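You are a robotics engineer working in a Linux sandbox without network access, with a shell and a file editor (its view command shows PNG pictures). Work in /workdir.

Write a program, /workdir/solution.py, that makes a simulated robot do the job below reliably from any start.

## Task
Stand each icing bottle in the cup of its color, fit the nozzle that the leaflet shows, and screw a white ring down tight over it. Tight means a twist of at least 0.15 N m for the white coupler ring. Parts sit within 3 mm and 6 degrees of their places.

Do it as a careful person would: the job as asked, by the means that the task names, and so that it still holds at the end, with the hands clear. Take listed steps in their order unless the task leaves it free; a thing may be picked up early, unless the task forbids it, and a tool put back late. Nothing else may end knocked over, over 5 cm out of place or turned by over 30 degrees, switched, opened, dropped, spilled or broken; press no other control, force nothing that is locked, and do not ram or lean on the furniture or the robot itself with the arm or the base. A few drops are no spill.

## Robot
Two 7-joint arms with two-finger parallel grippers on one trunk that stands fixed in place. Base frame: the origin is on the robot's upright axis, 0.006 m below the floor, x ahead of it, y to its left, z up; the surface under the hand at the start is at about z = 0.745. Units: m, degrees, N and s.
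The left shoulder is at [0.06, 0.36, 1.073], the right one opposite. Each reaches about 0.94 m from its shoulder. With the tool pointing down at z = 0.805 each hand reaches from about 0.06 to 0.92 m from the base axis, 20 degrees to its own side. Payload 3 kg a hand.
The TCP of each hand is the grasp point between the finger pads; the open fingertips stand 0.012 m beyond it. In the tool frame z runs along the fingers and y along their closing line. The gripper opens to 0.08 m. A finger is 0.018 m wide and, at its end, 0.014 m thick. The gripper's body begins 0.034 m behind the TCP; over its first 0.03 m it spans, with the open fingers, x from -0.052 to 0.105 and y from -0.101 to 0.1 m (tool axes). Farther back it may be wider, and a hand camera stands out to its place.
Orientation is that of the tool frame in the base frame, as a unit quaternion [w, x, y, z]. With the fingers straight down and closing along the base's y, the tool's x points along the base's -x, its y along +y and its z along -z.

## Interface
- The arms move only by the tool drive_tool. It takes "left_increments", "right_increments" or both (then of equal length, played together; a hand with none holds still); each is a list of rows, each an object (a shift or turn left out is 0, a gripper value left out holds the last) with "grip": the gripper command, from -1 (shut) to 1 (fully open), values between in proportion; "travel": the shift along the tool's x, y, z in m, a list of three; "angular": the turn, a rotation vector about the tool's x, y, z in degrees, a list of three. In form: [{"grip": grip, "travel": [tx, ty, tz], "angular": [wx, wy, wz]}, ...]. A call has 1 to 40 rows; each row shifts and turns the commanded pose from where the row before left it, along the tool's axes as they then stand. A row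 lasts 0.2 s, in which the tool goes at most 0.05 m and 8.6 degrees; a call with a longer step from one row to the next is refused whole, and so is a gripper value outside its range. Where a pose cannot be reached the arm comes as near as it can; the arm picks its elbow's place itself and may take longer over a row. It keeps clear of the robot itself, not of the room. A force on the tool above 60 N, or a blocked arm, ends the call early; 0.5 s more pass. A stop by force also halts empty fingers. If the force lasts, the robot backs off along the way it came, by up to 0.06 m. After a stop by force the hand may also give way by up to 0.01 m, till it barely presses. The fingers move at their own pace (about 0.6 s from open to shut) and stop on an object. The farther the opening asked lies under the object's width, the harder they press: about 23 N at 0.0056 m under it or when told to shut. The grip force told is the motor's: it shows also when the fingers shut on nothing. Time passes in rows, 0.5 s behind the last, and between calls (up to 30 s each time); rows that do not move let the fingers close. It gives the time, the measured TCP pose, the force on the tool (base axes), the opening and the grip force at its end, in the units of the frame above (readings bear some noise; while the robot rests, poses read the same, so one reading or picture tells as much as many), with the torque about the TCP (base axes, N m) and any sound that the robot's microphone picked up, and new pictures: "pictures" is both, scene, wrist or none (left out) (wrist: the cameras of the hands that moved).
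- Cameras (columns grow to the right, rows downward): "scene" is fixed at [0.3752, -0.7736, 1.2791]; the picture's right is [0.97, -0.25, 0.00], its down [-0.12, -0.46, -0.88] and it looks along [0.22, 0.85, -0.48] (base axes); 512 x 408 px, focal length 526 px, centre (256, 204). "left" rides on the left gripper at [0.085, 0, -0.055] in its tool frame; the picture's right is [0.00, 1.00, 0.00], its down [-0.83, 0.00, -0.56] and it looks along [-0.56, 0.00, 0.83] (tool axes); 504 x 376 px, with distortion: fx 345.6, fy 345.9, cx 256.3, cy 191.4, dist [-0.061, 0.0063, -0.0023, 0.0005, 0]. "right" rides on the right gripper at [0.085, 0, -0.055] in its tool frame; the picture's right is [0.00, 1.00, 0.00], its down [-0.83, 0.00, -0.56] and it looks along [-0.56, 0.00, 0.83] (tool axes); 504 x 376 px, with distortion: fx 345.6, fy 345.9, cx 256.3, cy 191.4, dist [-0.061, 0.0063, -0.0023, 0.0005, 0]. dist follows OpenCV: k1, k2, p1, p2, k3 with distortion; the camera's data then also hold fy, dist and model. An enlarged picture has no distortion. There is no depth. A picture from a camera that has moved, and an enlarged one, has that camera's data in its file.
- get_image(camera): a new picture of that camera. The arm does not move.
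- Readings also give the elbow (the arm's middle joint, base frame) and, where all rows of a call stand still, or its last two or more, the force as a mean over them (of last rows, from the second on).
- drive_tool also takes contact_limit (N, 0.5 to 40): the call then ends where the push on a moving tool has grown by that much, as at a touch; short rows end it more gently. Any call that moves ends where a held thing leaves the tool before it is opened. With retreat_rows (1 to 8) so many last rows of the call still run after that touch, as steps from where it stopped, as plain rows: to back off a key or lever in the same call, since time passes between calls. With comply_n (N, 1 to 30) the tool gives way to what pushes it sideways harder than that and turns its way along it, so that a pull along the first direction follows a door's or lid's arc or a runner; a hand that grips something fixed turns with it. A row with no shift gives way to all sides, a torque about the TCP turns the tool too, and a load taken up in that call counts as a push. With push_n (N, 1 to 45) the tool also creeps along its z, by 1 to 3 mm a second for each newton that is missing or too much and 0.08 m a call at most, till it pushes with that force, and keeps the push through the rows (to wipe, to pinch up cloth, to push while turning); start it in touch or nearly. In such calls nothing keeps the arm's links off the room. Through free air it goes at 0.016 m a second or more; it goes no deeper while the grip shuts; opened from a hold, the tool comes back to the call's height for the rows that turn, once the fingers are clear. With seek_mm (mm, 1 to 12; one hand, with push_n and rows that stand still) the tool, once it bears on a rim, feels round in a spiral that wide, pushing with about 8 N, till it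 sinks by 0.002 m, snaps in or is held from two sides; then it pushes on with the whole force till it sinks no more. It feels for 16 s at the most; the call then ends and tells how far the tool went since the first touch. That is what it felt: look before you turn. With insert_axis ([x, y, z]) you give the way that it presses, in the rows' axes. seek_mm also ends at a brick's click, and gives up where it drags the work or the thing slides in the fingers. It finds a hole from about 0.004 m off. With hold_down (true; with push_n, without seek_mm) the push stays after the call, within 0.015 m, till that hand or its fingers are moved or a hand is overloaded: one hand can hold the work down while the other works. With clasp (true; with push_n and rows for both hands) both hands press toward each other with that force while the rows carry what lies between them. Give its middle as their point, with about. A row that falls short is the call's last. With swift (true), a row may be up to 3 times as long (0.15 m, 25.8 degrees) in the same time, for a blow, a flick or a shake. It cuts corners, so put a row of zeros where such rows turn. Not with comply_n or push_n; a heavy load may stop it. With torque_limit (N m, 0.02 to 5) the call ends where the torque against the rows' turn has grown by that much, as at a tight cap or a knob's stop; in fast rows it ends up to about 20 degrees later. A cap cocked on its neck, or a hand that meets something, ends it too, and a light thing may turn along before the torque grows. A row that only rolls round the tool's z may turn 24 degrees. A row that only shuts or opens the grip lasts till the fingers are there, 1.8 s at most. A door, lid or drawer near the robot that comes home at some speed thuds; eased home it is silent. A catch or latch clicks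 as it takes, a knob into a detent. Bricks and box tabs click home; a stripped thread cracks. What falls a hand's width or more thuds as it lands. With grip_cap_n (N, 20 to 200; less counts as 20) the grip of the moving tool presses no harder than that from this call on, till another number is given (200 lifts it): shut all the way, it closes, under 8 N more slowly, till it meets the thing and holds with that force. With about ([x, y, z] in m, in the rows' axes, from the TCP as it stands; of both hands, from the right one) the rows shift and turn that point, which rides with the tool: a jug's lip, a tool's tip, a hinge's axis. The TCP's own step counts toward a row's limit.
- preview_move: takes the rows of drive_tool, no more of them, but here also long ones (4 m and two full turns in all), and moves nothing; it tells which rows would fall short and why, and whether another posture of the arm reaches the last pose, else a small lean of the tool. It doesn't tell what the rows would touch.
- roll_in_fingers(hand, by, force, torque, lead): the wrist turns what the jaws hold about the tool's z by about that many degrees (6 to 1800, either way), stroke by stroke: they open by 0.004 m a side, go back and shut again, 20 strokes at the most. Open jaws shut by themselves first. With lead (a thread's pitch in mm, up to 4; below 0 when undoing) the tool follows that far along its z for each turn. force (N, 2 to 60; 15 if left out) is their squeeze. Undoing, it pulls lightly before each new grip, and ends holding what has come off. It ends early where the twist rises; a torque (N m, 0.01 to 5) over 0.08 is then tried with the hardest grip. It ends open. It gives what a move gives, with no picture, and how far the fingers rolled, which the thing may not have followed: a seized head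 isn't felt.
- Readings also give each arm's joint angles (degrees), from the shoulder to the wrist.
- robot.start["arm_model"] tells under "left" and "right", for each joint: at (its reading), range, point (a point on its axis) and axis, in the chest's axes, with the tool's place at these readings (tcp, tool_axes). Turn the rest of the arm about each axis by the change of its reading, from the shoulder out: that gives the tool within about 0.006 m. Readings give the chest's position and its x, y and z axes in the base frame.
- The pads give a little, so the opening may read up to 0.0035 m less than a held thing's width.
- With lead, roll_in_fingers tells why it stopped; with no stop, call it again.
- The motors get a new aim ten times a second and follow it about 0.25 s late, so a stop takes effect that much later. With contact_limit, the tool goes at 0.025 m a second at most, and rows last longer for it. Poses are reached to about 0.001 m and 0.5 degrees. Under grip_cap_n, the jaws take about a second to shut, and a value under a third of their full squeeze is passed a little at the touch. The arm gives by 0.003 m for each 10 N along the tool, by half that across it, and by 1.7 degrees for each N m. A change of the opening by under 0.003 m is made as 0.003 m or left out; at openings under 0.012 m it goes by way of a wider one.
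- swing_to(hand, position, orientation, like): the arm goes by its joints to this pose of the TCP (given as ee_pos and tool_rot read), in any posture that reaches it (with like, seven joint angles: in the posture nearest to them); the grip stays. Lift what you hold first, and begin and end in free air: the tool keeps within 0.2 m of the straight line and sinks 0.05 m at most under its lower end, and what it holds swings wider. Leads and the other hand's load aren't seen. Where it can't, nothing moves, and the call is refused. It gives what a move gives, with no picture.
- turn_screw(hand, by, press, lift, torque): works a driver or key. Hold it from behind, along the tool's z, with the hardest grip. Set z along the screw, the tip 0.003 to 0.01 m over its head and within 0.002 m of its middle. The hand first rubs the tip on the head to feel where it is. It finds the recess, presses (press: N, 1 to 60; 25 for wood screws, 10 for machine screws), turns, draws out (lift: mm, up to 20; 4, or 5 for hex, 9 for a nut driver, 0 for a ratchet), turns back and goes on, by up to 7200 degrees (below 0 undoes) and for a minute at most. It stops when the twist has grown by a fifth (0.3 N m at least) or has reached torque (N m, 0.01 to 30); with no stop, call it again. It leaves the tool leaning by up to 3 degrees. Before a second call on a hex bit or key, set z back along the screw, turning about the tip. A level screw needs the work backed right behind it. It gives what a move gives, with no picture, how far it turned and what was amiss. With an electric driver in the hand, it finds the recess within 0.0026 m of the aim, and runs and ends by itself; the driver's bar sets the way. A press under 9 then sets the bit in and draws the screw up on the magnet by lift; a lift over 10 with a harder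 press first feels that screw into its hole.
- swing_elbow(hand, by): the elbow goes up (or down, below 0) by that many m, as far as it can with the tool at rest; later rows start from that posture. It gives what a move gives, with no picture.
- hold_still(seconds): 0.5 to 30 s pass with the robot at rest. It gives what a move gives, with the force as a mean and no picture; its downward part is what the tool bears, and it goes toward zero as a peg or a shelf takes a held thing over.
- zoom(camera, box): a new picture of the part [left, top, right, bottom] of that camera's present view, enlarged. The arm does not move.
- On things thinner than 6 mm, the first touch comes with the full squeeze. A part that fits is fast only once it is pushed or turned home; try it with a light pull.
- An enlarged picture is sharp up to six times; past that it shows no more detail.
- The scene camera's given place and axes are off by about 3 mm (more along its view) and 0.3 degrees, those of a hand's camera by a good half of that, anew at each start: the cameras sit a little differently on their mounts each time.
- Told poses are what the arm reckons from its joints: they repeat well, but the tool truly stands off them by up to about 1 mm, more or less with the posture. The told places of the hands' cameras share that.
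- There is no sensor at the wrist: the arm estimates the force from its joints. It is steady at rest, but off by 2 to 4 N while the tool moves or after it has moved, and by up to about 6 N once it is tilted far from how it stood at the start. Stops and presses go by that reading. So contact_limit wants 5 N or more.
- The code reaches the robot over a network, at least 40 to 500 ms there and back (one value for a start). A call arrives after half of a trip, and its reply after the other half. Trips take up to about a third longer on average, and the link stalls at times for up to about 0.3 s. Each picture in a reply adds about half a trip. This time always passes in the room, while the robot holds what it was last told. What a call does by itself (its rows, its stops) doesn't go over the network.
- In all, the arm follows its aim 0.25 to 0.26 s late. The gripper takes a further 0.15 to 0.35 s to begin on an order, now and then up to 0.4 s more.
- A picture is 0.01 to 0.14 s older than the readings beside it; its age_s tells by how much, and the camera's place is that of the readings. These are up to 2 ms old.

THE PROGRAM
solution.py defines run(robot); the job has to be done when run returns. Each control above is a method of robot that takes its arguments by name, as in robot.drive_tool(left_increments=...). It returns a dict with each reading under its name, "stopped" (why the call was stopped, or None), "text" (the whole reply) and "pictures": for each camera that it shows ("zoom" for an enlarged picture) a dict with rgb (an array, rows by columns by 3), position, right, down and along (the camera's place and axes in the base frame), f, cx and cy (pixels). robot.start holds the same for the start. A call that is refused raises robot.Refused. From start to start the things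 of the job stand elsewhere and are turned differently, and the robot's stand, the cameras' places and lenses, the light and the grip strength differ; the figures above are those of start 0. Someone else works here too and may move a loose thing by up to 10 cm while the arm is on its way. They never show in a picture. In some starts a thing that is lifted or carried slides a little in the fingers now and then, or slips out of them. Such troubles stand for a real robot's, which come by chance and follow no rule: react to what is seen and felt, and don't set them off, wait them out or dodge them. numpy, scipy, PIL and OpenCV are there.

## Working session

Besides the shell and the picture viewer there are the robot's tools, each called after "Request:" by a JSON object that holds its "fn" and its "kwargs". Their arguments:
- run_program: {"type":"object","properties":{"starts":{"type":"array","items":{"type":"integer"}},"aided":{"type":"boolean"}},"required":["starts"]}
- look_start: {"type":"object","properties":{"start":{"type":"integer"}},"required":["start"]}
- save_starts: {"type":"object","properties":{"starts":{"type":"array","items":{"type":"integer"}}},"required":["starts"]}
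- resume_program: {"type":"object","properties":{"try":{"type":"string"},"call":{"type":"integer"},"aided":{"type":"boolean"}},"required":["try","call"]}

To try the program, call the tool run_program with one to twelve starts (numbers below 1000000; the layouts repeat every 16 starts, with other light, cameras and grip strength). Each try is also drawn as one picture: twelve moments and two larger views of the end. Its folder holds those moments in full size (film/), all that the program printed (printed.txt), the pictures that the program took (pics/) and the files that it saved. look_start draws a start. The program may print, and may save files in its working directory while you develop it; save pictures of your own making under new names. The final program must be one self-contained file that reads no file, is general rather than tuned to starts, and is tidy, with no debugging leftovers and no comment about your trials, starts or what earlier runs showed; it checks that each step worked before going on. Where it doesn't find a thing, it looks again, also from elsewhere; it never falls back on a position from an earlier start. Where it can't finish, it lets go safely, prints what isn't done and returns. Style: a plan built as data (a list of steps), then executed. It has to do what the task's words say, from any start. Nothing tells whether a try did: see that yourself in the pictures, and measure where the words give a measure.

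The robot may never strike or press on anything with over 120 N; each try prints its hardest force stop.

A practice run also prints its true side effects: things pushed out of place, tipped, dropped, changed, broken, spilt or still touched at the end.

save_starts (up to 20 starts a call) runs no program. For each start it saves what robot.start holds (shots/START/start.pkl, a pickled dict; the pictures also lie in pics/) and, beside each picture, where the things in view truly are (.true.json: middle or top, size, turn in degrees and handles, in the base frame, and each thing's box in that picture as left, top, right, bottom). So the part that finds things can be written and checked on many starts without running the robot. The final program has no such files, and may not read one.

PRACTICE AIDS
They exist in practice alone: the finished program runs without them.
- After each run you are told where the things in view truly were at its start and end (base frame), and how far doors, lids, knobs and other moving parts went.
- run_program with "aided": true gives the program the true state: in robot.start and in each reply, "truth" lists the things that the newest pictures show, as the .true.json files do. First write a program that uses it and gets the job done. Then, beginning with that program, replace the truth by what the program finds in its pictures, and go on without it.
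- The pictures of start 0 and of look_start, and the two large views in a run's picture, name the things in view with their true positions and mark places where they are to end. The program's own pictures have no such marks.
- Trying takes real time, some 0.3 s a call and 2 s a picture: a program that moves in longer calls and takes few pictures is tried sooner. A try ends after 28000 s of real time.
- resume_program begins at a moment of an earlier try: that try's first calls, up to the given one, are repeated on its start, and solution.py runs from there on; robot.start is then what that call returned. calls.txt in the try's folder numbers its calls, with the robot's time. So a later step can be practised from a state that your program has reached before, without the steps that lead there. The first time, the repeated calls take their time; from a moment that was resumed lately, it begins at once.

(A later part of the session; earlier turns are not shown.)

Request:
{"fn": "run_program", "kwargs": {"starts": [0,16,32,109,98,107], "aided": true}}

```text
start 0: the program crashed; ended at 1674 s after 981 calls; force stops 5, the hardest at 71 N; side effects: none; picture: runs/022_start0/film.png
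truly, at the start (base frame, m): pink icing bottle middle [0.73, 0.175, 0.786], turned -68.0 degrees; gold star nozzle middle [0.519, -0.066, 0.765], turned 117.0 degrees; yellow icing bottle middle [0.641, 0.297, 0.786], turned -24.0 degrees; silver round nozzle middle [0.619, -0.281, 0.765], turned -99.0 degrees; green icing bottle middle [0.538, 0.212, 0.786], turned -22.0 degrees; blue ribbon nozzle middle [0.562, 0.07, 0.765], turned 121.0 degrees; white coupler ring middle [0.749, 0.105, 0.753], turned 13.0 degrees; white coupler ring middle [0.66, -0.172, 0.753], turned -121.0 degrees; white coupler ring middle [0.705, -0.313, 0.753], turned -53.0 degrees; nozzle peg board middle [0.772, -0.211, 0.754], turned -84.0 degrees
truly, at the end (base frame, m): pink icing bottle middle [0.648, 0.108, 0.79], turned -180.0 degrees; gold star nozzle middle [0.647, 0.108, 0.843], turned 19.0 degrees; yellow icing bottle middle [0.552, -0.08, 0.786], turned -169.0 degrees; silver round nozzle middle [0.552, -0.08, 0.839], turned 127.0 degrees; green icing bottle middle [0.664, -0.052, 0.79], turned -39.0 degrees; blue ribbon nozzle middle [0.665, -0.052, 0.843], turned 90.0 degrees; white coupler ring middle [0.648, 0.108, 0.82], turned 58.0 degrees; white coupler ring middle [0.552, -0.08, 0.816], turned -91.0 degrees; white coupler ring middle [0.664, -0.052, 0.828], turned -23.0 degrees
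tle in its cup: something is in the way of the yellow bottle
fit the nozzle on the green bottle: stopped in row 3 (left hand): the arm was blocked; the commanded pose is now the measured one
Traceback (most recent call last):
  File "solution.py", line 1695, in run
    _run(_Robot(robot))
    ~~~~^^^^^^^^^^^^^^^
  File "solution.py", line 1615, in run
    if not attempt(step.name, step.action):
           ~~~~~~~^^^^^^^^^^^^^^^^^^^^^^^^
  File "solution.py", line 1602, in attempt
    action()
    ~~~~~~^^
  File "solution.py", line 1655, in f
    r = g(s, *a, **k)
  File "solution.py", line 1514, in fit
    self.search(kind, self.colour_of(kind, icing))
    ~~~~~~~~~~~^^^^^^^^^^^^^^^^^^^^^^^^^^^^^^^^^^^
  File "solution.py", line 1655, in f
    r = g(s, *a, **k)
  File "solution.py", line 1289, in search
    self.survey()
    ~~~~~~~~~~~^^
  File "solution.py", line 1655, in f
    r = g(s, *a, **k)
  File "solution.py", line 1655, in f
    r = g(s, *a, **k)
  File "solution.py", line 1262, in survey
    (self.travel if self.scene else arm.move)(Pose(np.array([x + forward, y + aside, height]), rot))
    ~~~~~~~~~~~~~~~~~~~~~~~~~~~~~~~~~~~~~~~~~^^^^^^^^^^^^^^^^^^^^^^^^^^^^^^^^^^^^^^^^^^^^^^^^^^^^^^^
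  File "solution.py", line 1248, in travel
    self.arm.move(pose)
    ~~~~~~~~~~~~~^^^^^^
  File "solution.py", line 1003, in move
    stopped = self.glide(goal, step)
  File "solution.py", line 997, in glide
    return self.drive([{'travel': a.local(b.pos).tolist(),
           ~~~~~~~~~~^^^^^^^^^^^^^^^^^^^^^^^^^^^^^^^^^^^^^
  File "solution.py", line 990, in drive
    stopped = self.note(self.robot.drive_tool(**increments, **options))
                        ~~~~~~~~~~~~~~~~~~~~~^^^^^^^^^^^^^^^^^^^^^^^^^
  File "solution.py", line 1635, in f
    if _S['pics'] > 220: raise RuntimeError('too many pictures')
                         ^^^^^^^^^^^^^^^^^^^^^^^^^^^^^^^^^^^^^^^
RuntimeError: too many pictures

start 16: the program ran to its end; ended at 1413 s after 931 calls; force stops 0; side effects: none; picture: runs/022_start16/film.png
truly, at the start (base frame, m): pink icing bottle middle [0.73, 0.175, 0.786], turned -68.0 degrees; gold star nozzle middle [0.519, -0.066, 0.765], turned 117.0 degrees; yellow icing bottle middle [0.641, 0.296, 0.786], turned -24.0 degrees; silver round nozzle middle [0.619, -0.281, 0.765], turned -99.0 degrees; green icing bottle middle [0.539, 0.212, 0.786], turned -22.0 degrees; blue ribbon nozzle middle [0.562, 0.07, 0.765], turned 121.0 degrees; white coupler ring middle [0.749, 0.105, 0.753], turned 13.0 degrees; white coupler ring middle [0.66, -0.172, 0.753], turned -121.0 degrees; white coupler ring middle [0.705, -0.313, 0.753], turned -53.0 degrees; nozzle peg board middle [0.772, -0.212, 0.754], turned -84.0 degrees; leaflet middle [0.906, 0.178, 0.88], turned -79.0 degrees
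truly, at the end (base frame, m): pink icing bottle middle [0.648, 0.108, 0.79], turned 66.0 degrees; gold star nozzle middle [0.648, 0.108, 0.843], turned -78.0 degrees; yellow icing bottle middle [0.656, 0.028, 0.79], turned -47.0 degrees; silver round nozzle middle [0.656, 0.028, 0.843], turned -95.0 degrees; green icing bottle middle [0.666, -0.052, 0.79], turned -173.0 degrees; blue ribbon nozzle middle [0.665, -0.053, 0.843], turned -9.0 degrees; white coupler ring middle [0.648, 0.108, 0.82], turned -53.0 degrees; white coupler ring middle [0.656, 0.028, 0.82], turned 61.0 degrees; white coupler ring middle [0.666, -0.052, 0.82], turned 0.0 degrees
the ring on the pink bottle took 0.44 N m
screw the ring on the yellow bottle tight: the ring did not go down its thread
the ring on the yellow bottle took 0.50 N m
screw the ring on the green bottle tight: the ring did not go down its thread
fit the nozzle on the green bottle: the fingers missed the blue nozzle
the ring on the green bottle took 0.37 N m
All done.

start 32: the program ran to its end; ended at 1490 s after 796 calls; force stops 0; side effects: none; picture: runs/022_start32/film.png
truly, at the start (base frame, m): pink icing bottle middle [0.73, 0.175, 0.786], turned -68.0 degrees; gold star nozzle middle [0.519, -0.066, 0.765], turned 117.0 degrees; yellow icing bottle middle [0.641, 0.297, 0.786], turned -24.0 degrees; silver round nozzle middle [0.619, -0.281, 0.765], turned -99.0 degrees; green icing bottle middle [0.538, 0.212, 0.786], turned -22.0 degrees; blue ribbon nozzle middle [0.562, 0.07, 0.765], turned 121.0 degrees; white coupler ring middle [0.749, 0.105, 0.753], turned 13.0 degrees; white coupler ring middle [0.66, -0.172, 0.753], turned -121.0 degrees; white coupler ring middle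 [0.705, -0.313, 0.753], turned -53.0 degrees; nozzle peg board middle [0.772, -0.211, 0.754], turned -84.0 degrees
truly, at the end (base frame, m): pink icing bottle middle [0.648, 0.109, 0.79], turned -58.0 degrees; gold star nozzle middle [0.648, 0.108, 0.843], turned 143.0 degrees; yellow icing bottle middle [0.657, 0.027, 0.79], turned -96.0 degrees; silver round nozzle middle [0.657, 0.027, 0.843], turned -97.0 degrees; green icing bottle middle [0.664, -0.053, 0.79], turned -45.0 degrees; blue ribbon nozzle middle [0.665, -0.053, 0.843], turned 74.0 degrees; white coupler ring middle [0.648, 0.109, 0.82], turned -178.0 degrees; white coupler ring middle [0.657, 0.027, 0.82], turned 41.0 degrees; white coupler ring middle [0.664, -0.053, 0.82], turned 97.0 degrees
stand the green bottle in its cup: stopped in row 3 (left hand): the held thing left the tool; the commanded pose is now the measured one
recover: the green bottle slipped out of the fingers
the ring on the pink bottle took 0.25 N m
screw the ring on the yellow bottle tight: the ring did not go down its thread
the ring on the yellow bottle took 0.06 N m
screw the ring on the green bottle tight: the ring did not go down its thread
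the ring on the green bottle took 0.32 N m
All done.

start 109: the program crashed; ended at 1988 s after 1102 calls; force stops 3, the hardest at 119 N; side effects: none; picture: runs/022_start109/film.png
truly, at the start (base frame, m): pink icing bottle middle [0.758, 0.171, 0.783], turned -14.0 degrees; gold star nozzle middle [0.42, -0.051, 0.761], turned -139.0 degrees; yellow icing bottle middle [0.767, 0.263, 0.783], turned 10.0 degrees; silver round nozzle middle [0.804, -0.26, 0.761], turned 26.0 degrees; green icing bottle middle [0.452, 0.237, 0.783], turned 96.0 degrees; blue ribbon nozzle middle [0.526, -0.371, 0.761], turned -165.0 degrees; white coupler ring middle [0.565, -0.269, 0.749], turned -124.0 degrees; white coupler ring middle [0.531, -0.195, 0.749], turned -83.0 degrees; white coupler ring middle [0.516, 0.015, 0.749], turned 2.0 degrees; nozzle peg board middle [0.72, -0.211, 0.75], turned -93.0 degrees
truly, at the end (base frame, m): pink icing bottle middle [0.649, 0.126, 0.787], turned 64.0 degrees; gold star nozzle middle [0.648, 0.127, 0.841], turned -25.0 degrees; yellow icing bottle middle [0.543, 0.022, 0.783], turned 171.0 degrees; silver round nozzle middle [0.543, 0.022, 0.837], turned 167.0 degrees; green icing bottle middle [0.64, -0.04, 0.787], turned -177.0 degrees; blue ribbon nozzle middle [0.64, -0.039, 0.841], turned -55.0 degrees; white coupler ring middle [0.64, -0.04, 0.818], turned 129.0 degrees; white coupler ring middle [0.543, 0.022, 0.814], turned 75.0 degrees; white coupler ring middle [0.649, 0.126, 0.818], turned -113.0 degrees; nozzle peg board middle [0.72, -0.211, 0.75], turned -93.0 degrees; leaflet middle [0.946, 0.094, 0.864], turned -90.0 degrees
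(the readings are from after the stop); the commanded pose is now the measured one
recover: stopped in row 1 (right hand): the force on the tool passed its limit at 75 N (the readings are from after the stop); the commanded pose is now the measured one
stand the yellow bottle in its cup: the yellow bottle is nowhere to be seen
stand the yellow bottle in its cup: something is in the way of the yellow bottle
Traceback (most recent call last):
  File "solution.py", line 1695, in run
    _run(_Robot(robot))
    ~~~~^^^^^^^^^^^^^^^
  File "solution.py", line 1615, in run
    if not attempt(step.name, step.action):
           ~~~~~~~^^^^^^^^^^^^^^^^^^^^^^^^
  File "solution.py", line 1602, in attempt
    action()
    ~~~~~~^^
  File "solution.py", line 1655, in f
    r = g(s, *a, **k)
  File "solution.py", line 1517, in fit
    self.inspect(part.middle)
    ~~~~~~~~~~~~^^^^^^^^^^^^^
  File "solution.py", line 1279, in inspect
    self.scene.update(self.views_of(point, 0.18, 2, arms=arms))
                      ~~~~~~~~~~~~~^^^^^^^^^^^^^^^^^^^^^^^^^^^
  File "solution.py", line 1275, in views_of
    return [self.travel(pose) or arm.look(self.scene.leaflet) for pose in poses]
            ~~~~~~~~~~~^^^^^^
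  File "solution.py", line 1248, in travel
    self.arm.move(pose)
    ~~~~~~~~~~~~~^^^^^^
  File "solution.py", line 1003, in move
    stopped = self.glide(goal, step)
  File "solution.py", line 997, in glide
    return self.drive([{'travel': a.local(b.pos).tolist(),
           ~~~~~~~~~~^^^^^^^^^^^^^^^^^^^^^^^^^^^^^^^^^^^^^
  File "solution.py", line 990, in drive
    stopped = self.note(self.robot.drive_tool(**increments, **options))
                        ~~~~~~~~~~~~~~~~~~~~~^^^^^^^^^^^^^^^^^^^^^^^^^
  File "solution.py", line 1635, in f
    if _S['pics'] > 220: raise RuntimeError('too many pictures')
                         ^^^^^^^^^^^^^^^^^^^^^^^^^^^^^^^^^^^^^^^
RuntimeError: too many pictures

start 98: the program crashed; ended at 1645 s after 837 calls; force stops 0; side effects: none; picture: runs/022_start98/film.png
truly, at the start (base frame, m): pink icing bottle middle [0.555, 0.224, 0.781], turned -40.0 degrees; gold star nozzle middle [0.474, -0.485, 0.76], turned -142.0 degrees; yellow icing bottle middle [0.678, 0.143, 0.781], turned -5.0 degrees; silver round nozzle middle [0.739, -0.339, 0.76], turned 132.0 degrees; green icing bottle middle [0.689, 0.349, 0.781], turned -2.0 degrees; blue ribbon nozzle middle [0.671, -0.115, 0.76], turned -45.0 degrees; white coupler ring middle [0.339, -0.313, 0.747], turned 93.0 degrees; white coupler ring middle [0.451, -0.244, 0.747], turned 78.0 degrees; white coupler ring middle [0.487, -0.421, 0.747], turned -22.0 degrees; nozzle peg board middle [0.642, -0.326, 0.748], turned -92.0 degrees; leaflet middle [0.865, -0.001, 0.875], turned -104.0 degrees
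truly, at the end (base frame, m): pink icing bottle middle [0.562, 0.009, 0.785], turned 123.0 degrees; gold star nozzle middle [0.562, 0.009, 0.838], turned 98.0 degrees; yellow icing bottle middle [0.56, -0.073, 0.785], turned 139.0 degrees; silver round nozzle middle [0.56, -0.073, 0.838], turned -53.0 degrees; green icing bottle middle [0.557, -0.156, 0.785], turned -32.0 degrees; blue ribbon nozzle middle [0.557, -0.156, 0.838], turned -47.0 degrees; white coupler ring middle [0.56, -0.073, 0.816], turned 21.0 degrees; white coupler ring middle [0.562, 0.009, 0.816], turned -6.0 degrees; white coupler ring middle [0.557, -0.156, 0.824], turned 8.0 degrees; nozzle peg board middle [0.642, -0.326, 0.748], turned -92.0 degrees
 on the green bottle: the blue nozzle is nowhere to be seen
fit the nozzle on the green bottle: stopped in row 11 (left hand): the arm was blocked; the commanded pose is now the measured one
Traceback (most recent call last):
  File "solution.py", line 1695, in run
    _run(_Robot(robot))
    ~~~~^^^^^^^^^^^^^^^
  File "solution.py", line 1615, in run
    if not attempt(step.name, step.action):
           ~~~~~~~^^^^^^^^^^^^^^^^^^^^^^^^
  File "solution.py", line 1602, in attempt
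    action()
    ~~~~~~^^
  File "solution.py", line 1655, in f
    r = g(s, *a, **k)
  File "solution.py", line 1514, in fit
    self.search(kind, self.colour_of(kind, icing))
    ~~~~~~~~~~~^^^^^^^^^^^^^^^^^^^^^^^^^^^^^^^^^^^
  File "solution.py", line 1655, in f
    r = g(s, *a, **k)
  File "solution.py", line 1289, in search
    self.survey()
    ~~~~~~~~~~~^^
  File "solution.py", line 1655, in f
    r = g(s, *a, **k)
  File "solution.py", line 1655, in f
    r = g(s, *a, **k)
  File "solution.py", line 1262, in survey
    (self.travel if self.scene else arm.move)(Pose(np.array([x + forward, y + aside, height]), rot))
    ~~~~~~~~~~~~~~~~~~~~~~~~~~~~~~~~~~~~~~~~~^^^^^^^^^^^^^^^^^^^^^^^^^^^^^^^^^^^^^^^^^^^^^^^^^^^^^^^
  File "solution.py", line 1248, in travel
    self.arm.move(pose)
    ~~~~~~~~~~~~~^^^^^^
  File "solution.py", line 1003, in move
    stopped = self.glide(goal, step)
  File "solution.py", line 997, in glide
    return self.drive([{'travel': a.local(b.pos).tolist(),
           ~~~~~~~~~~^^^^^^^^^^^^^^^^^^^^^^^^^^^^^^^^^^^^^
  File "solution.py", line 990, in drive
    stopped = self.note(self.robot.drive_tool(**increments, **options))
                        ~~~~~~~~~~~~~~~~~~~~~^^^^^^^^^^^^^^^^^^^^^^^^^
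  File "solution.py", line 1635, in f
    if _S['pics'] > 220: raise RuntimeError('too many pictures')
                         ^^^^^^^^^^^^^^^^^^^^^^^^^^^^^^^^^^^^^^^
RuntimeError: too many pictures

start 107: the program crashed; ended at 1500 s after 1168 calls; force stops 0; side effects: none; picture: runs/022_start107/film.png
truly, at the start (base frame, m): pink icing bottle middle [0.519, 0.208, 0.786], turned 108.0 degrees; gold star nozzle middle [0.56, -0.085, 0.764], turned -17.0 degrees; yellow icing bottle middle [0.609, 0.195, 0.786], turned 128.0 degrees; silver round nozzle middle [0.47, -0.221, 0.764], turned 79.0 degrees; green icing bottle middle [0.747, 0.039, 0.786], turned 125.0 degrees; blue ribbon nozzle middle [0.861, -0.197, 0.774], turned -37.0 degrees; white coupler ring middle [0.553, -0.265, 0.751], turned -94.0 degrees; white coupler ring middle [0.685, -0.214, 0.751], turned -134.0 degrees; white coupler ring middle [0.604, -0.425, 0.751], turned -120.0 degrees; leaflet middle [0.925, 0.092, 0.876], turned -85.0 degrees; nozzle peg board middle [0.84, -0.257, 0.752], turned -84.0 degrees
truly, at the end (base frame, m): pink icing bottle middle [0.656, 0.088, 0.79], turned -140.0 degrees; gold star nozzle middle [0.656, 0.087, 0.845], turned 132.0 degrees; yellow icing bottle middle [0.669, 0.004, 0.79], turned -62.0 degrees; silver round nozzle middle [0.668, 0.004, 0.845], turned -47.0 degrees; green icing bottle middle [0.681, -0.08, 0.79], turned 171.0 degrees; blue ribbon nozzle middle [0.682, -0.079, 0.845], turned -21.0 degrees; white coupler ring middle [0.596, -0.148, 0.751], turned -161.0 degrees; white coupler ring middle [0.656, 0.088, 0.821], turned -173.0 degrees; white coupler ring middle [0.669, 0.004, 0.821], turned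 -141.0 degrees; nozzle peg board middle [0.84, -0.257, 0.752], turned -84.0 degrees; leaflet middle [0.925, 0.092, 0.876], turned -85.0 degrees
stand the pink bottle in its cup: stopped in row 3 (left hand): the held thing left the tool; the commanded pose is now the measured one
recover: the pink bottle slipped out of the fingers
stand the green bottle in its cup: the green bottle is no longer where it was
screw the ring on the pink bottle tight: the ring did not go down its thread
the ring on the pink bottle took 0.59 N m
put a ring on the yellow bottle: stopped in row 6 (right hand): the held thing left the tool; the commanded pose is now the measured one
recover: the white ring slipped out of the fingers
the ring on the yellow bottle took 0.50 N m
Traceback (most recent call last):
  File "solution.py", line 1695, in run
    _run(_Robot(robot))
    ~~~~^^^^^^^^^^^^^^^
  File "solution.py", line 1615, in run
    if not attempt(step.name, step.action):
           ~~~~~~~^^^^^^^^^^^^^^^^^^^^^^^^
  File "solution.py", line 1602, in attempt
    action()
    ~~~~~~^^
  File "solution.py", line 1655, in f
    r = g(s, *a, **k)
  File "solution.py", line 1521, in fit
    self.pick_up(part, seat, seat.middle)
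    ~~~~~~~~~~~~^^^^^^^^^^^^^^^^^^^^^^^^^
  File "solution.py", line 1314, in pick_up
    arm.settle(hold.tool.shifted(back), 1 * MM)
    ~~~~~~~~~~^^^^^^^^^^^^^^^^^^^^^^^^^^^^^^^^^
  File "solution.py", line 1010, in settle
    self.wait(0.7)
    ~~~~~~~~~^^^^^
  File "solution.py", line 1033, in wait
    self.note(self.robot.hold_still(seconds=seconds))
              ~~~~~~~~~~~~~~~~~~~~~^^^^^^^^^^^^^^^^^
  File "solution.py", line 1635, in f
    if _S['pics'] > 220: raise RuntimeError('too many pictures')
                         ^^^^^^^^^^^^^^^^^^^^^^^^^^^^^^^^^^^^^^^
RuntimeError: too many pictures
```

```bash
cd /workdir; wc -l src/*.py; cat src/00_head.py src/10_shapes.py src/15_gripper.py
```

```text
   89 src/00_head.py
  172 src/10_shapes.py
   56 src/15_gripper.py
  282 src/20_vision.py
  299 src/30_scene.py
  144 src/40_arm.py
  173 src/45_planner.py
  404 src/50_job.py
 1619 total
"""Icing set: stand each bottle in its cup, fit its nozzle, screw a ring down tight.

All parts are solids of revolution.  They are found, in any pose, by matching their
outlines to the edges in several pictures of the hand cameras.  The job is a list of
steps (see make_plan); each step looks before it acts, checks what came of it, and is
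taken up again if a part was moved, slid in the fingers or fell.

Lengths are in metres and angles in degrees, unless a table of sizes says millimetres.
"""
import itertools
from collections import Counter, namedtuple
from contextlib import suppress
from dataclasses import dataclass, replace
from functools import partial

import cv2
import numpy as np
from scipy import ndimage
from scipy.spatial import cKDTree
from scipy.spatial.transform import Rotation

MM = 0.001
X, Y, Z = np.eye(3)
DOWN = np.diag([-1.0, 1.0, -1.0])  # tool axes with the fingers straight down


# ------------------------------------------------------------------------ geometry

def norm(v):
    return np.linalg.norm(v, axis=-1)


def unit(v):
    return v / np.maximum(norm(v), 1e-12)[..., None]


def turn(axis, degrees):
    return Rotation.from_rotvec(np.radians(degrees) * np.asarray(axis)).as_matrix()


def angle(a, b):
    return np.degrees(np.arctan2(norm(np.cross(a, b)), np.sum(a * b, axis=-1)))


def angle_about(a, b, axis):
    return np.degrees(np.arctan2(np.cross(a, b) @ axis, a @ b))


def swing(a, b):
    """The smallest rotation that takes direction a to direction b."""
    return turn(unit(np.cross(a, b + [1e-9, 2e-9, 0])), angle(a, b))


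def wrap(degrees):
    return (degrees + 180) % 360 - 180


def lattice(*ranges):
    """All points whose coordinates come from the given ranges."""
    return np.stack(np.meshgrid(*ranges, indexing='ij'), -1).reshape(-1, len(ranges))


def spaced(low, high, step):
    return np.linspace(low, high, int(np.ceil((high - low) / step)) + 1)


class Pose(namedtuple('Pose', 'pos rot')):
    """A frame: its origin, and its axes as the columns of a matrix."""

    @property
    def axis(self):
        return self.rot[:, 2]

    def world(self, points):
        return points @ self.rot.T + self.pos

    def local(self, points):
        return (points - self.pos) @ self.rot

    def inverse(self):
        return Pose(-self.pos @ self.rot, self.rot.T)

    def shifted(self, by):
        return Pose(self.pos + by, self.rot)

    def __matmul__(self, other):
        return Pose(self.world(other.pos), self.rot @ other.rot)


# -------------------------------------------------------------------------- shapes

class Solid:
    """A solid of revolution about z, at its nominal size.

    outer and inner list (radius, height) in mm from the base up; a third entry marks a
    circle that shows as an edge even where it is no part of the silhouette.  coat gives
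    the heights between which the outside has the colour that the thing is named for.
    """

    def __init__(self, name, coat, outer, inner=()):
        self.name = name
        corners = list(outer) + list(inner[::-1] or [(0, outer[-1][1]), (0, 0)])
        self.corners = np.array([c[:2] for c in corners]) * MM
        self.marked = np.array([len(c) > 2 for c in corners])
        self.outer = self.corners[:len(outer)]
        self.inner = self.corners[len(outer):][::-1]
        self.radius, self.height = self.corners.max(0)
        self.reach = np.hypot(self.radius, self.height / 2)
        self.sides = np.roll(self.corners, -1, 0) - self.corners
        self.normals = unit(self.sides[:, ::-1] * [1, -1])
        self.skin = np.concatenate([
            self.circle(*(corner + share * side), 2.5 * MM)[0]
            for corner, side in zip(self.corners, self.sides)
            for share in spaced(0, 1, 2.5 * MM / norm(side))[:-1]])
        self.coat = np.concatenate([self.circle(self.radius_at(z), z, 2.5 * MM)[0]
                                    for z in spaced(*coat, 2.5) * MM])

    @staticmethod
    def circle(radius, height, step):
        """Points of a circle about z, and their outward directions."""
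        a = np.linspace(0, 2 * np.pi, int(2 * np.pi * radius / step) + 1, endpoint=False)
        out = np.stack([np.cos(a), np.sin(a), 0 * a], -1)
        return radius * out + height * Z, out

    def radius_at(self, height):
        return np.interp(height, self.outer[:, 1], self.outer[:, 0])

    def droop(self, axes):
        """How far the lowest point lies below the middle, for each direction of the axis."""
        r, z = self.corners.T
        return (norm(axes[..., :2])[..., None] * r - axes[..., 2:] * (z - self.height / 2)).max(-1)

    def contains(self, points, slack=0.25 * MM):
        r, z = np.hypot(points[..., 0], points[..., 1]), points[..., 2]
        return ((z > slack) & (z < self.height - slack)
                & (r < self.radius_at(z) - slack)
                & (r > np.interp(z, self.inner[:, 1], self.inner[:, 0]) + slack))

    def hides(self, points, eye):
        """Which of the points the solid screens from the eye."""
        rays = unit(eye - points)
        gap = self.height / 2 * Z - points
        nearest = np.sum(gap * rays, -1)
        close = norm(gap - nearest[:, None] * rays) < self.reach
        along = nearest[close, None] + np.linspace(-self.reach, self.reach, 40)
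        probes = points[close, None] + along[..., None] * rays[close, None]
        close[close] = (self.contains(probes) & (along > 0)).any(1)
        return close

    def outline(self, eye, step):
        """Points and tangents of the edges that an eye at this place sees."""
        points, tangents = [], []
        bearing, off_axis = np.arctan2(eye[1], eye[0]), np.hypot(eye[0], eye[1])
        for i, ((r, z), (nr, nz), side) in enumerate(zip(self.corners, self.normals, self.sides)):
            rim, out = self.circle(r, z, step)
            sight = np.stack([np.sum((eye - rim) * out, -1), eye[2] - rim[:, 2]], -1)
            before, after = sight @ self.normals[i - 1] > 0, sight @ self.normals[i] > 0
            convex = self.normals[i - 1] @ side < 0
            shown = (before | after if convex else before & after) if self.marked[i] \
                else (before != after) & convex
            shown &= r > 0
            points.append(rim[shown])
            tangents.append(out[shown][:, [1, 0, 2]] * [-1, 1, 0])
            graze = nr * r + nz * (z - eye[2])
            if nr > 0 and abs(graze) < nr * off_axis:
                stations = (r, z) + np.arange(step / 2, norm(side), step)[:, None] * unit(side)
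                for a in bearing + np.arccos(graze / (nr * off_axis)) * np.array([-1, 1]):
                    plane = np.array([[np.cos(a), np.sin(a), 0], Z])
                    points.append(stations @ plane)
                    tangents.append(np.tile(unit(side) @ plane, (len(stations), 1)))
        points, tangents = np.concatenate(points), np.concatenate(tangents)
        seen = ~self.hides(points, eye)
        return points[seen], tangents[seen]


class Wire:
    """Straight edges, given by their ends in mm, that are always in sight."""
    height = 0.0

    def __init__(self, segments):
        self.segments = np.array(segments) * MM
        self.reach = norm(self.segments).max()

    def outline(self, eye, step):
        runs = [(a + np.arange(step / 2, norm(b - a), step)[:, None] * unit(b - a), unit(b - a))
                for a, b in self.segments]
        return (np.concatenate([points for points, _ in runs]),
                np.concatenate([np.tile(way, (len(points), 1)) for points, way in runs]))


def nozzle_solid(tip, mouth):
    return Solid('nozzle', (5, 32), [(15.1, 0), (15.1, 1.2), (12.9, 1.21), (12.9, 12), (tip, 42)],
                 [(12, 0, 'edge'), (11, 11), (1, 13), (1, 41.99), mouth])


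BOTTLE = Solid('bottle', (20, 59), [(23.5, 0), (25, 2), (25, 55.5), (14.9, 63.3, 'edge'), (15.6, 66),
                                    (15.7, 76.3), (9.55, 76.31), (9.55, 82.5), (8, 86.2), (6.8, 86.3, 'edge')])
RING = Solid('ring', (2, 15), [(20.85, 0), (20.85, 16, 'edge')],
             [(16.4, 0, 'edge'), (16.4, 13), (13.4, 13.01, 'edge'), (13.4, 16, 'edge')])
CUP = Solid('cup', (8, 15), [(26.3, 0), (26.31, 5.99), (31, 6, 'edge'), (31, 17, 'edge'), (30.6, 19.5)],
            [(26.2, 0, 'edge'), (26.2, 17, 'edge'), (28.4, 19.5)])
NOZZLES = {'blue': nozzle_solid(5.8, (4.5, 42)),
           'gold': nozzle_solid(6.8, (5.5, 42, 'edge')),
           'silver': nozzle_solid(4.4, (3.6, 42, 'edge'))}
ICINGS = ('pink', 'yellow', 'green')
SHAPES = {'bottle': dict.fromkeys(ICINGS, BOTTLE), 'ring': {'white': RING}, 'nozzle': NOZZLES}


@dataclass(eq=False)
class Thing:
    """A shape at a size and a place; match tells how well the pictures bore that out."""
    shape: object
    scale: float
    pose: Pose
    colour: str = ''
    match: float = 0.0

    def __str__(self):
        return f'{self.colour} {self.shape.name}'

    @property
    def kind(self):
        return self.shape.name

    @property
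    def middle(self):
        return self.station(self.shape.height / 2)

    @property
    def tilt(self):
        return angle(self.pose.axis, Z)

    @property
    def bottom(self):
        return self.middle[2] - self.shape.droop(self.pose.axis) * self.scale

    @property
    def skin(self):
        return self.pose.world(self.shape.skin * self.scale)

    def station(self, height):
        """The point of the axis at this nominal height."""
        return self.pose.pos + self.pose.axis * height * self.scale

    def placed(self, middle, rot):
        return replace(self, pose=Pose(middle - rot[:, 2] * self.shape.height * self.scale / 2, rot))

    def nominal(self, points):
        return self.pose.local(points) / self.scale

    def contains(self, points, slack):
        return self.shape.contains(self.nominal(points), slack)

    def hides(self, points, eye):
        return self.shape.hides(self.nominal(points), self.nominal(eye))

    def outline(self, eye, step):
        points, tangents = self.shape.outline(self.nominal(eye), step)
        return self.pose.world(points * self.scale), tangents @ self.pose.rot.T


# ------------------------------------------------------------------------- gripper

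FINGERTIP = 12 * MM  # how far the fingertips stand beyond the tool's centre point
PALM = 34 * MM       # and how far behind it the gripper's body begins
AMPLE = 20 * MM      # a gap that is wide enough to pass at speed

# Rounded boxes in the tool frame, in mm: low corner, high corner, rounding.
# A finger's y counts from the face of its pad.
FINGER = np.array([(-9, 0, -8, 9, 14.5, 12, 0), (-10, 4, -15, 10, 20, -8, 0),
                   (-10.5, 4, -34, 10.5, 26.5, -15, 0)])
BODY = np.array([(-22, -102, -60, 22, 102, -34, 0), (-32, -102, -105, 32, 102, -60, 0),
                 (-52, -35, -83, -28, 35, -45, 0), (94, -4, -67, 94, 4, -67, 19),
                 (30, -8, -100, 90, 8, -70, 0), (0, 0, -170, 0, 0, -135, 52),
                 (0, 0, -250, 0, 0, -200, 65)])
FINGER_EDGES = np.array([((8.0, 13.0, 10.2), (8.0, 0.5, 10.1)), ((8.5, 9.25, 8.2), (8.5, 9.2, -5.05)),
                         ((8.5, 14.15, 7.9), (8.5, 14.25, -5.05)), ((8.5, 7.7, -5.75), (-8.3, 8.25, -5.25)),
                         ((8.9, 15.55, -6.0), (9.5, 18.1, -10.85))])


class Gripper:
    """The room that a gripper takes up at some opening."""

    def __init__(self, opening):
        self.opening = opening
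        boxes = np.concatenate([FINGER, FINGER, BODY]) * MM
        self.centres = (boxes[:, :3] + boxes[:, 3:6]) / 2
        self.halves = (boxes[:, 3:6] - boxes[:, :3]) / 2
        self.rounding = boxes[:, 6]
        self.is_finger = np.arange(len(boxes)) < 2 * len(FINGER)
        self.centres[self.is_finger, 1] += opening / 2
        self.centres[:len(FINGER), 1] *= -1

    def gaps(self, tool, points):
        """Distance from each box to the nearest of the points, up to AMPLE."""
        points = np.float32(tool.rot.T) @ points.T - np.float32(tool.pos @ tool.rot)[:, None]
        points = points[:, (points[2] < FINGERTIP + AMPLE) & (abs(points[0]) < 0.14) & (abs(points[1]) < 0.13)]
        gaps = []
        for centre, half, rounding in zip(self.centres, self.halves, self.rounding):
            beside = points[:, abs(points[2] - centre[2]) < half[2] + rounding + AMPLE]
            beyond = np.maximum(abs(beside - centre[:, None]) - half[:, None], 0)
            gaps.append(min(np.sqrt((beyond ** 2).sum(0).min(initial=1)) - rounding, AMPLE))
        return np.array(gaps)

    def lows(self, tool):
        """Height of the lowest point of each box."""
        return tool.world(self.centres)[:, 2] - self.halves @ abs(tool.rot[2]) - self.rounding

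    def finger_corners(self, tool):
        corners = self.centres[:, None] + self.halves[:, None] * lattice(*[(-1, 1)] * 3)
        return tool.world(corners[self.is_finger])

    def finger_edges(self):
        edges = FINGER_EDGES + self.opening / 2 / MM * Y
        return Wire(np.concatenate([edges, edges * [1, -1, 1]]))
```

```bash
cd /workdir; cat src/20_vision.py
```

```text
# -------------------------------------------------------------------------- vision

def sample(image, pixels):
    """Interpolated values of an image at pixels given as column + 1j * row."""
    flat = np.reshape(pixels, (len(pixels), -1))
    values = cv2.remap(image, np.float32(flat.real), np.float32(flat.imag), cv2.INTER_LINEAR)
    return values.reshape(np.shape(pixels) + image.shape[2:])


def as_complex(pairs):
    return pairs[..., 0] + 1j * pairs[..., 1]


def as_pairs(numbers):
    return np.float32(np.stack([numbers.real, numbers.imag], -1))


class View:
    """A picture, redrawn stereographically so that small shapes are nowhere skewed.

    Pixels are complex numbers.  An edge's direction is kept squared, which makes the two
    ways of crossing it the same.
    """

    def __init__(self, picture, shift=0.0, screens=(), leaflet=None):
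        self.eye = np.array(picture['position']) + shift
        self.axes = np.array([picture[key] for key in ('right', 'down', 'along')]).T
        rows, columns = picture['rgb'].shape[:2]
        lens = np.array([[picture['f'], 0, picture['cx'] - 0.5],
                         [0, picture.get('fy', picture['f']), picture['cy'] - 0.5],
                         [0, 0, 1]])
        k1, k2, p1, p2, k3 = distortion = np.array(picture.get('dist', np.zeros(5)), float)
        spots = lattice(np.linspace(0, columns - 1, 9), np.linspace(0, rows - 1, 9))
        flat = as_complex(cv2.undistortPoints(spots[:, None], lens, distortion))
        extent = as_pairs(2 * flat.ravel() / (1 + np.sqrt(1 + abs(flat.ravel()) ** 2)))
        self.focal = columns / np.ptp(extent[:, 0])
        self.centre = -self.focal * complex(*extent.min(0))
        row, column = np.mgrid[:int(self.focal * np.ptp(extent[:, 1])), :columns]
        bent = (column + 1j * row - self.centre) / self.focal
        flat = bent / (1 - abs(bent) ** 2 / 4)
        r2 = abs(flat) ** 2
        flat = (flat * (1 + r2 * (k1 + r2 * (k2 + r2 * k3)))
                + complex(p2, p1) * 2 * r2 + complex(p2, -p1) * flat ** 2)
        u, v = flat.real * lens[0, 0] + lens[0, 2], flat.imag * lens[1, 1] + lens[1, 2]
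        self.rgb = sample(np.float32(picture['rgb']), u + 1j * v)
        valid = np.uint8((u > 0) & (u < columns - 1) & (v > 0) & (v < rows - 1))
        for corners in screens:
            cv2.fillConvexPoly(valid, cv2.convexHull(np.int32(as_pairs(self.project(corners)))), 0)
        self.valid = cv2.erode(valid, np.ones((7, 7)), borderValue=0)
        self.leaflet = leaflet  # once known, it screens what lies behind it
        self.find_edges()

    def find_edges(self):
        level = cv2.GaussianBlur(self.rgb, (0, 0), 0.7)
        slope = (cv2.Scharr(level, -1, 1, 0) + 1j * cv2.Scharr(level, -1, 0, 1)) / 32
        slope /= cv2.GaussianBlur(level, (0, 0), 6) + 25
        shade = slope.mean(-1, keepdims=True)
        squared = (shade ** 2 + 2 * (slope - shade) ** 2).mean(-1) * self.valid
        size = np.float32(np.sqrt(abs(squared)))
        self.faint = max(0.012, 3 * np.percentile(size[self.valid > 0], 40))
        self.gradient = as_pairs(squared)
        way = squared / (size ** 2 + 1e-12)
        row, column = np.indices(size.shape)
        here, across = column + 1j * row, np.sqrt(way)
        crest = (size >= sample(size, here + across)) & (size > sample(size, here - across))
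        self.edges = as_pairs(way * crest * self.sureness(size))

    def sureness(self, contrast):
        return np.clip(contrast / self.faint - 0.6, 0, 1)

    def project(self, points):
        seen = (points - self.eye) @ self.axes
        return self.centre + 2 * self.focal * as_complex(seen) / (norm(seen) + seen[..., 2])

    def index(self, pixels):
        rows, columns = self.valid.shape
        return (np.int32(np.clip(pixels.imag + 0.5, 0, rows - 1)) * columns
                + np.int32(np.clip(pixels.real + 0.5, 0, columns - 1)))

    def sees(self, points):
        seen = self.valid.take(self.index(self.project(points))) > 0
        return seen & ~self.leaflet.hides(points, self.eye) if self.leaflet else seen

    def grain(self, points):
        """Metres per pixel at these points."""
        seen = points - self.eye
        return (norm(seen) + seen @ self.axes[:, 2]) / (2 * self.focal)

    def cover(self, things):
        """Mask of the pixels that the things fill."""
        mask = np.zeros_like(self.valid)
        for thing in things:
            dots = np.zeros_like(mask)
            dots.put(self.index(self.project(thing.skin)), 1)
            size = 2 * int(1.5 * MM / self.grain(thing.middle) + 1) + 1
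            mask |= cv2.dilate(dots, np.ones((size, size)))
        return mask

    def nearest_edges(self, pixels, normals, span):
        """For each pixel, the offset along its normal to a like edge, and that edge's merit."""
        offsets = np.arange(-np.ceil(2 * span) - 1, np.ceil(2 * span) + 1.1, 0.5)
        squared = as_complex(sample(self.gradient, pixels[:, None] + normals[:, None] * offsets))
        along = np.maximum((squared * np.conj(normals[:, None] ** 2)).real, 0)
        contrast = np.sqrt(along)
        low, mid, high = contrast[:, :-4], contrast[:, 2:-2], contrast[:, 4:]
        peak = (mid >= contrast[:, 1:-3]) & (mid > contrast[:, 3:-1])
        place = offsets[2:-2] + np.clip((high - low) / (4 * mid - 2 * low - 2 * high + 1e-9), -0.5, 0.5)
        merit = peak * self.sureness(mid) * (along / (abs(squared) + 1e-12))[:, 2:-2] ** 2
        merit *= np.exp(-0.5 * (place / span) ** 2)
        best = np.arange(len(pixels)), (merit * mid ** 0.3).argmax(1)
        return place[best], merit[best]


def visible_outline(thing, view, others):
    step = max(2.5 * view.grain(thing.middle), 1.2 * MM)
    points, tangents = thing.outline(view.eye, step)
    seen = view.sees(points)
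    for other in others:
        seen[seen] = ~other.hides(points[seen], view.eye)
    return points[seen], tangents[seen]


# Colours, as log(red / green) + 1j * log(blue / green).
PALETTE = {'pink': 0.48 + 0.2j, 'yellow': 0.08 - 1.0j, 'green': -0.62 - 0.52j, 'white': -0.05 - 0.07j,
           'gold': -0.12 - 0.72j, 'silver': -0.25 - 0.05j, 'blue': -0.68 + 0.45j}


def chroma(rgb):
    red, green, blue = np.moveaxis(np.log(rgb + 10), -1, 0)
    return red - green + 1j * (blue - green)


def nearest_colour(tint, names):
    return min(names, key=lambda name: abs(PALETTE[name] - tint))


def tint_of(thing, views, others=()):
    """The chroma of a thing's coat."""
    coat, colours = thing.pose.world(thing.shape.coat * thing.scale), [np.zeros((1, 3))]
    for view in views:
        seen = view.sees(coat)
        for screen in [thing, *others]:
            seen[seen] = ~screen.hides(coat[seen], view.eye)
        colours.append(view.rgb.reshape(-1, 3)[np.unique(view.index(view.project(coat[seen])))])
    return chroma(np.median(np.concatenate(colours), 0))


# How far a fit may go: shifts (mm), turns (degrees) and size (percent).
ANY_POSE = (20, 20, 20, 30, 30, 30, 0)
UPRIGHT = (20, 20, 20, 0, 0, 0, 0)
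LEVEL = (20, 20, 0, 0, 0, 0, 0)
ANY_SIZE = (20, 20, 20, 0, 0, 0, 5)


def refine(thing, views, freedom=ANY_POSE, others=(), spans=(2.5, 1.6, 1.0, 0.7), axes=np.eye(3)):
    """Pull a thing's outline onto the edges of the views, seeking them spans mm away."""
    thing = replace(thing, match=0.0)
    allowed = np.array(freedom) * np.repeat([MM, np.radians(1), 0.01], [3, 3, 1])
    others = [o for o in others if norm(o.middle - thing.middle) < 0.15]
    moved = np.zeros(7)
    for span in spans:
        outlines = [(view, *visible_outline(thing, view, others)) for view in views]
        outlines = [(view, thing.nominal(points), tangents @ thing.pose.rot)
                    for view, points, tangents in outlines if len(points) > 8]
        if not outlines:
            return replace(thing, match=0.0)
        for _ in range(2):
            rows, offsets, merits = [], [], []
            for view, points, tangents in outlines:
                points, tiny = thing.pose.world(points * thing.scale), 1e-5
                pixels = view.project(points)
                normals = 1j * (view.project(points + tiny * tangents @ thing.pose.rot.T) - pixels)
                normals /= abs(normals) + 1e-12
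                rates = view.project(points[:, None] + tiny * np.eye(3)) - pixels[:, None]
                rates = (rates * np.conj(normals[:, None])).real / tiny
                lever = points - thing.middle
                rows.append(np.c_[rates @ axes, np.cross(lever, rates) @ axes, np.sum(lever * rates, 1)])
                offset, merit = view.nearest_edges(
                    pixels, normals, max(span * MM / view.grain(thing.middle), 0.8))
                offsets.append(offset)
                merits.append(merit)
            rows, offsets, merits = map(np.concatenate, (rows, offsets, merits))
            rows = rows * allowed
            weighted = rows.T * merits * 0.2
            step = np.linalg.solve(weighted @ rows + np.eye(7), weighted @ offsets - moved)
            moved += step
            step *= allowed
            middle = thing.middle + axes @ step[:3]
            rot = Rotation.from_rotvec(axes @ step[3:6]).as_matrix() @ thing.pose.rot
            thing.scale *= 1 + step[6]
            thing.pose = Pose(middle - rot[:, 2] * thing.scale * thing.shape.height / 2, rot)
            thing.match = merits.sum() / (len(merits) + 8)
    return thing


class Search:
    """Scores many poses of a shape at once against the edges that known things leave over."""
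    POINTS = 48
    templates = {}

    def __init__(self, views, known, near):
        self.views, self.fields, self.free = views, [], []
        for view in views:
            blur = max(1.5 * MM / view.grain(near), 1.3)
            free = view.valid & ~view.cover(known)
            field = cv2.GaussianBlur(view.edges * free[..., None], (0, 0), blur)
            field = as_complex(field) * blur * np.sqrt(2 * np.pi)
            self.fields.append(np.complex64(field / np.maximum(abs(field), 1)))
            self.free.append(free)

    @classmethod
    def template(cls, shape):
        """Flat outlines of a shape (points, squared normals), seen 0 to 180 degrees off its axis."""
        if shape not in cls.templates:
            outlines = []
            for off_axis in np.arange(2.5, 180, 5):
                frame = Pose(shape.height / 2 * Z, turn(Y, off_axis))
                points, tangents = shape.outline(frame.world(0.3 * Z), 0.7 * MM)
                ends = frame.local(np.stack([points, points + 1e-4 * tangents]))
                flat, ahead = as_complex(ends) * 0.3 / (0.3 - ends[..., 2])
                length = np.cumsum(abs(ahead - flat))
                picks = np.searchsorted(length, (np.arange(cls.POINTS) + 0.5) / cls.POINTS * length[-1])
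                way = (ahead - flat)[picks]
                outlines.append((flat[picks], -(way / abs(way)) ** 2))
            cls.templates[shape] = np.complex64(outlines)
        return cls.templates[shape]

    def busy(self, middles, reach):
        """Which places have edges around them in most views that show them."""
        votes = np.zeros(len(middles))
        for view, field, free in zip(self.views, self.fields, self.free):
            at = view.index(view.project(middles))
            size = int(2 * reach / np.median(view.grain(middles))) | 1
            amount = cv2.blur(abs(field), (size, size)).take(at)
            votes += view.sees(middles) * free.take(at) * np.where(amount > 0.07, 1, -2)
        return votes > 0

    def scores(self, shape, scale, middles, axes):
        total, counted = np.zeros(len(middles)), np.zeros(len(middles))
        for view, field, free in zip(self.views, self.fields, self.free):
            seen = view.sees(middles)
            sight, pixels = unit(view.eye - middles[seen]), view.project(middles[seen])
            facing = np.sum(sight * axes[seen], -1)
            across = unit(facing[:, None] * sight - axes[seen] + 1e-9)
            zoom = (view.project(middles[seen] + MM * across) - pixels) / MM
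            outline = self.template(shape)[np.int32(np.degrees(np.arccos(0.9999 * facing)) / 5)]
            at = view.index(np.complex64(pixels)[:, None] + np.complex64(zoom * scale)[:, None] * outline[:, 0])
            agreement = (field.take(at) * np.conj(outline[:, 1])).mean(1)
            total[seen] += (agreement * np.conj(zoom / (abs(zoom) + 1e-9)) ** 2).real
            counted[seen] += free.take(at).mean(1)
        return total / (counted + 0.5)

    def best(self, shape, scale, spots, levels, axes, count):
        """The best distinct poses with the middle over one of the spots, the lowest point
        on one of the levels and one of the axes."""
        rise = np.mean(levels) + shape.droop(axes).mean()
        spots = spots[self.busy(np.c_[spots, np.full(len(spots), rise)], shape.reach)]
        spot, level, way = lattice(*(np.arange(len(a)) for a in (spots, levels, axes))).T
        middles = np.c_[spots[spot], np.array(levels)[level] + scale * shape.droop(axes)[way]]
        axes = axes[way]
        scores = np.concatenate([[]] + [self.scores(shape, scale, middles[i:i + 5000], axes[i:i + 5000])
                                        for i in range(0, len(middles), 5000)])
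        found, left = [], np.argsort(-scores)[:30000]
        while len(left) and len(found) < count and scores[left[0]] > 0.12:
            middle, axis = middles[left[0]], axes[left[0]]
            pose = Pose(middle - axis * scale * shape.height / 2, swing(Z, axis))
            found.append(Thing(shape, scale, pose, match=scores[left[0]]))
            left = left[(norm(middles[left] - middle) > 0.5 * shape.reach) | (axes[left] @ axis < 0.8)]
        return found


def directions(*tilts):
    """Directions at these angles from straight up, some 15 degrees apart all round."""
    return np.concatenate([Solid.circle(np.sin(tilt), np.cos(tilt), np.radians(15))[0]
                           for tilt in np.radians(tilts)])


STANDING = directions(0)
RESTING = {'bottle': directions(0, 90), 'nozzle': directions(0, 15, 102), 'ring': directions(0, 15, 90, 180)}
ANY_AXIS = directions(*range(0, 181, 15))
```

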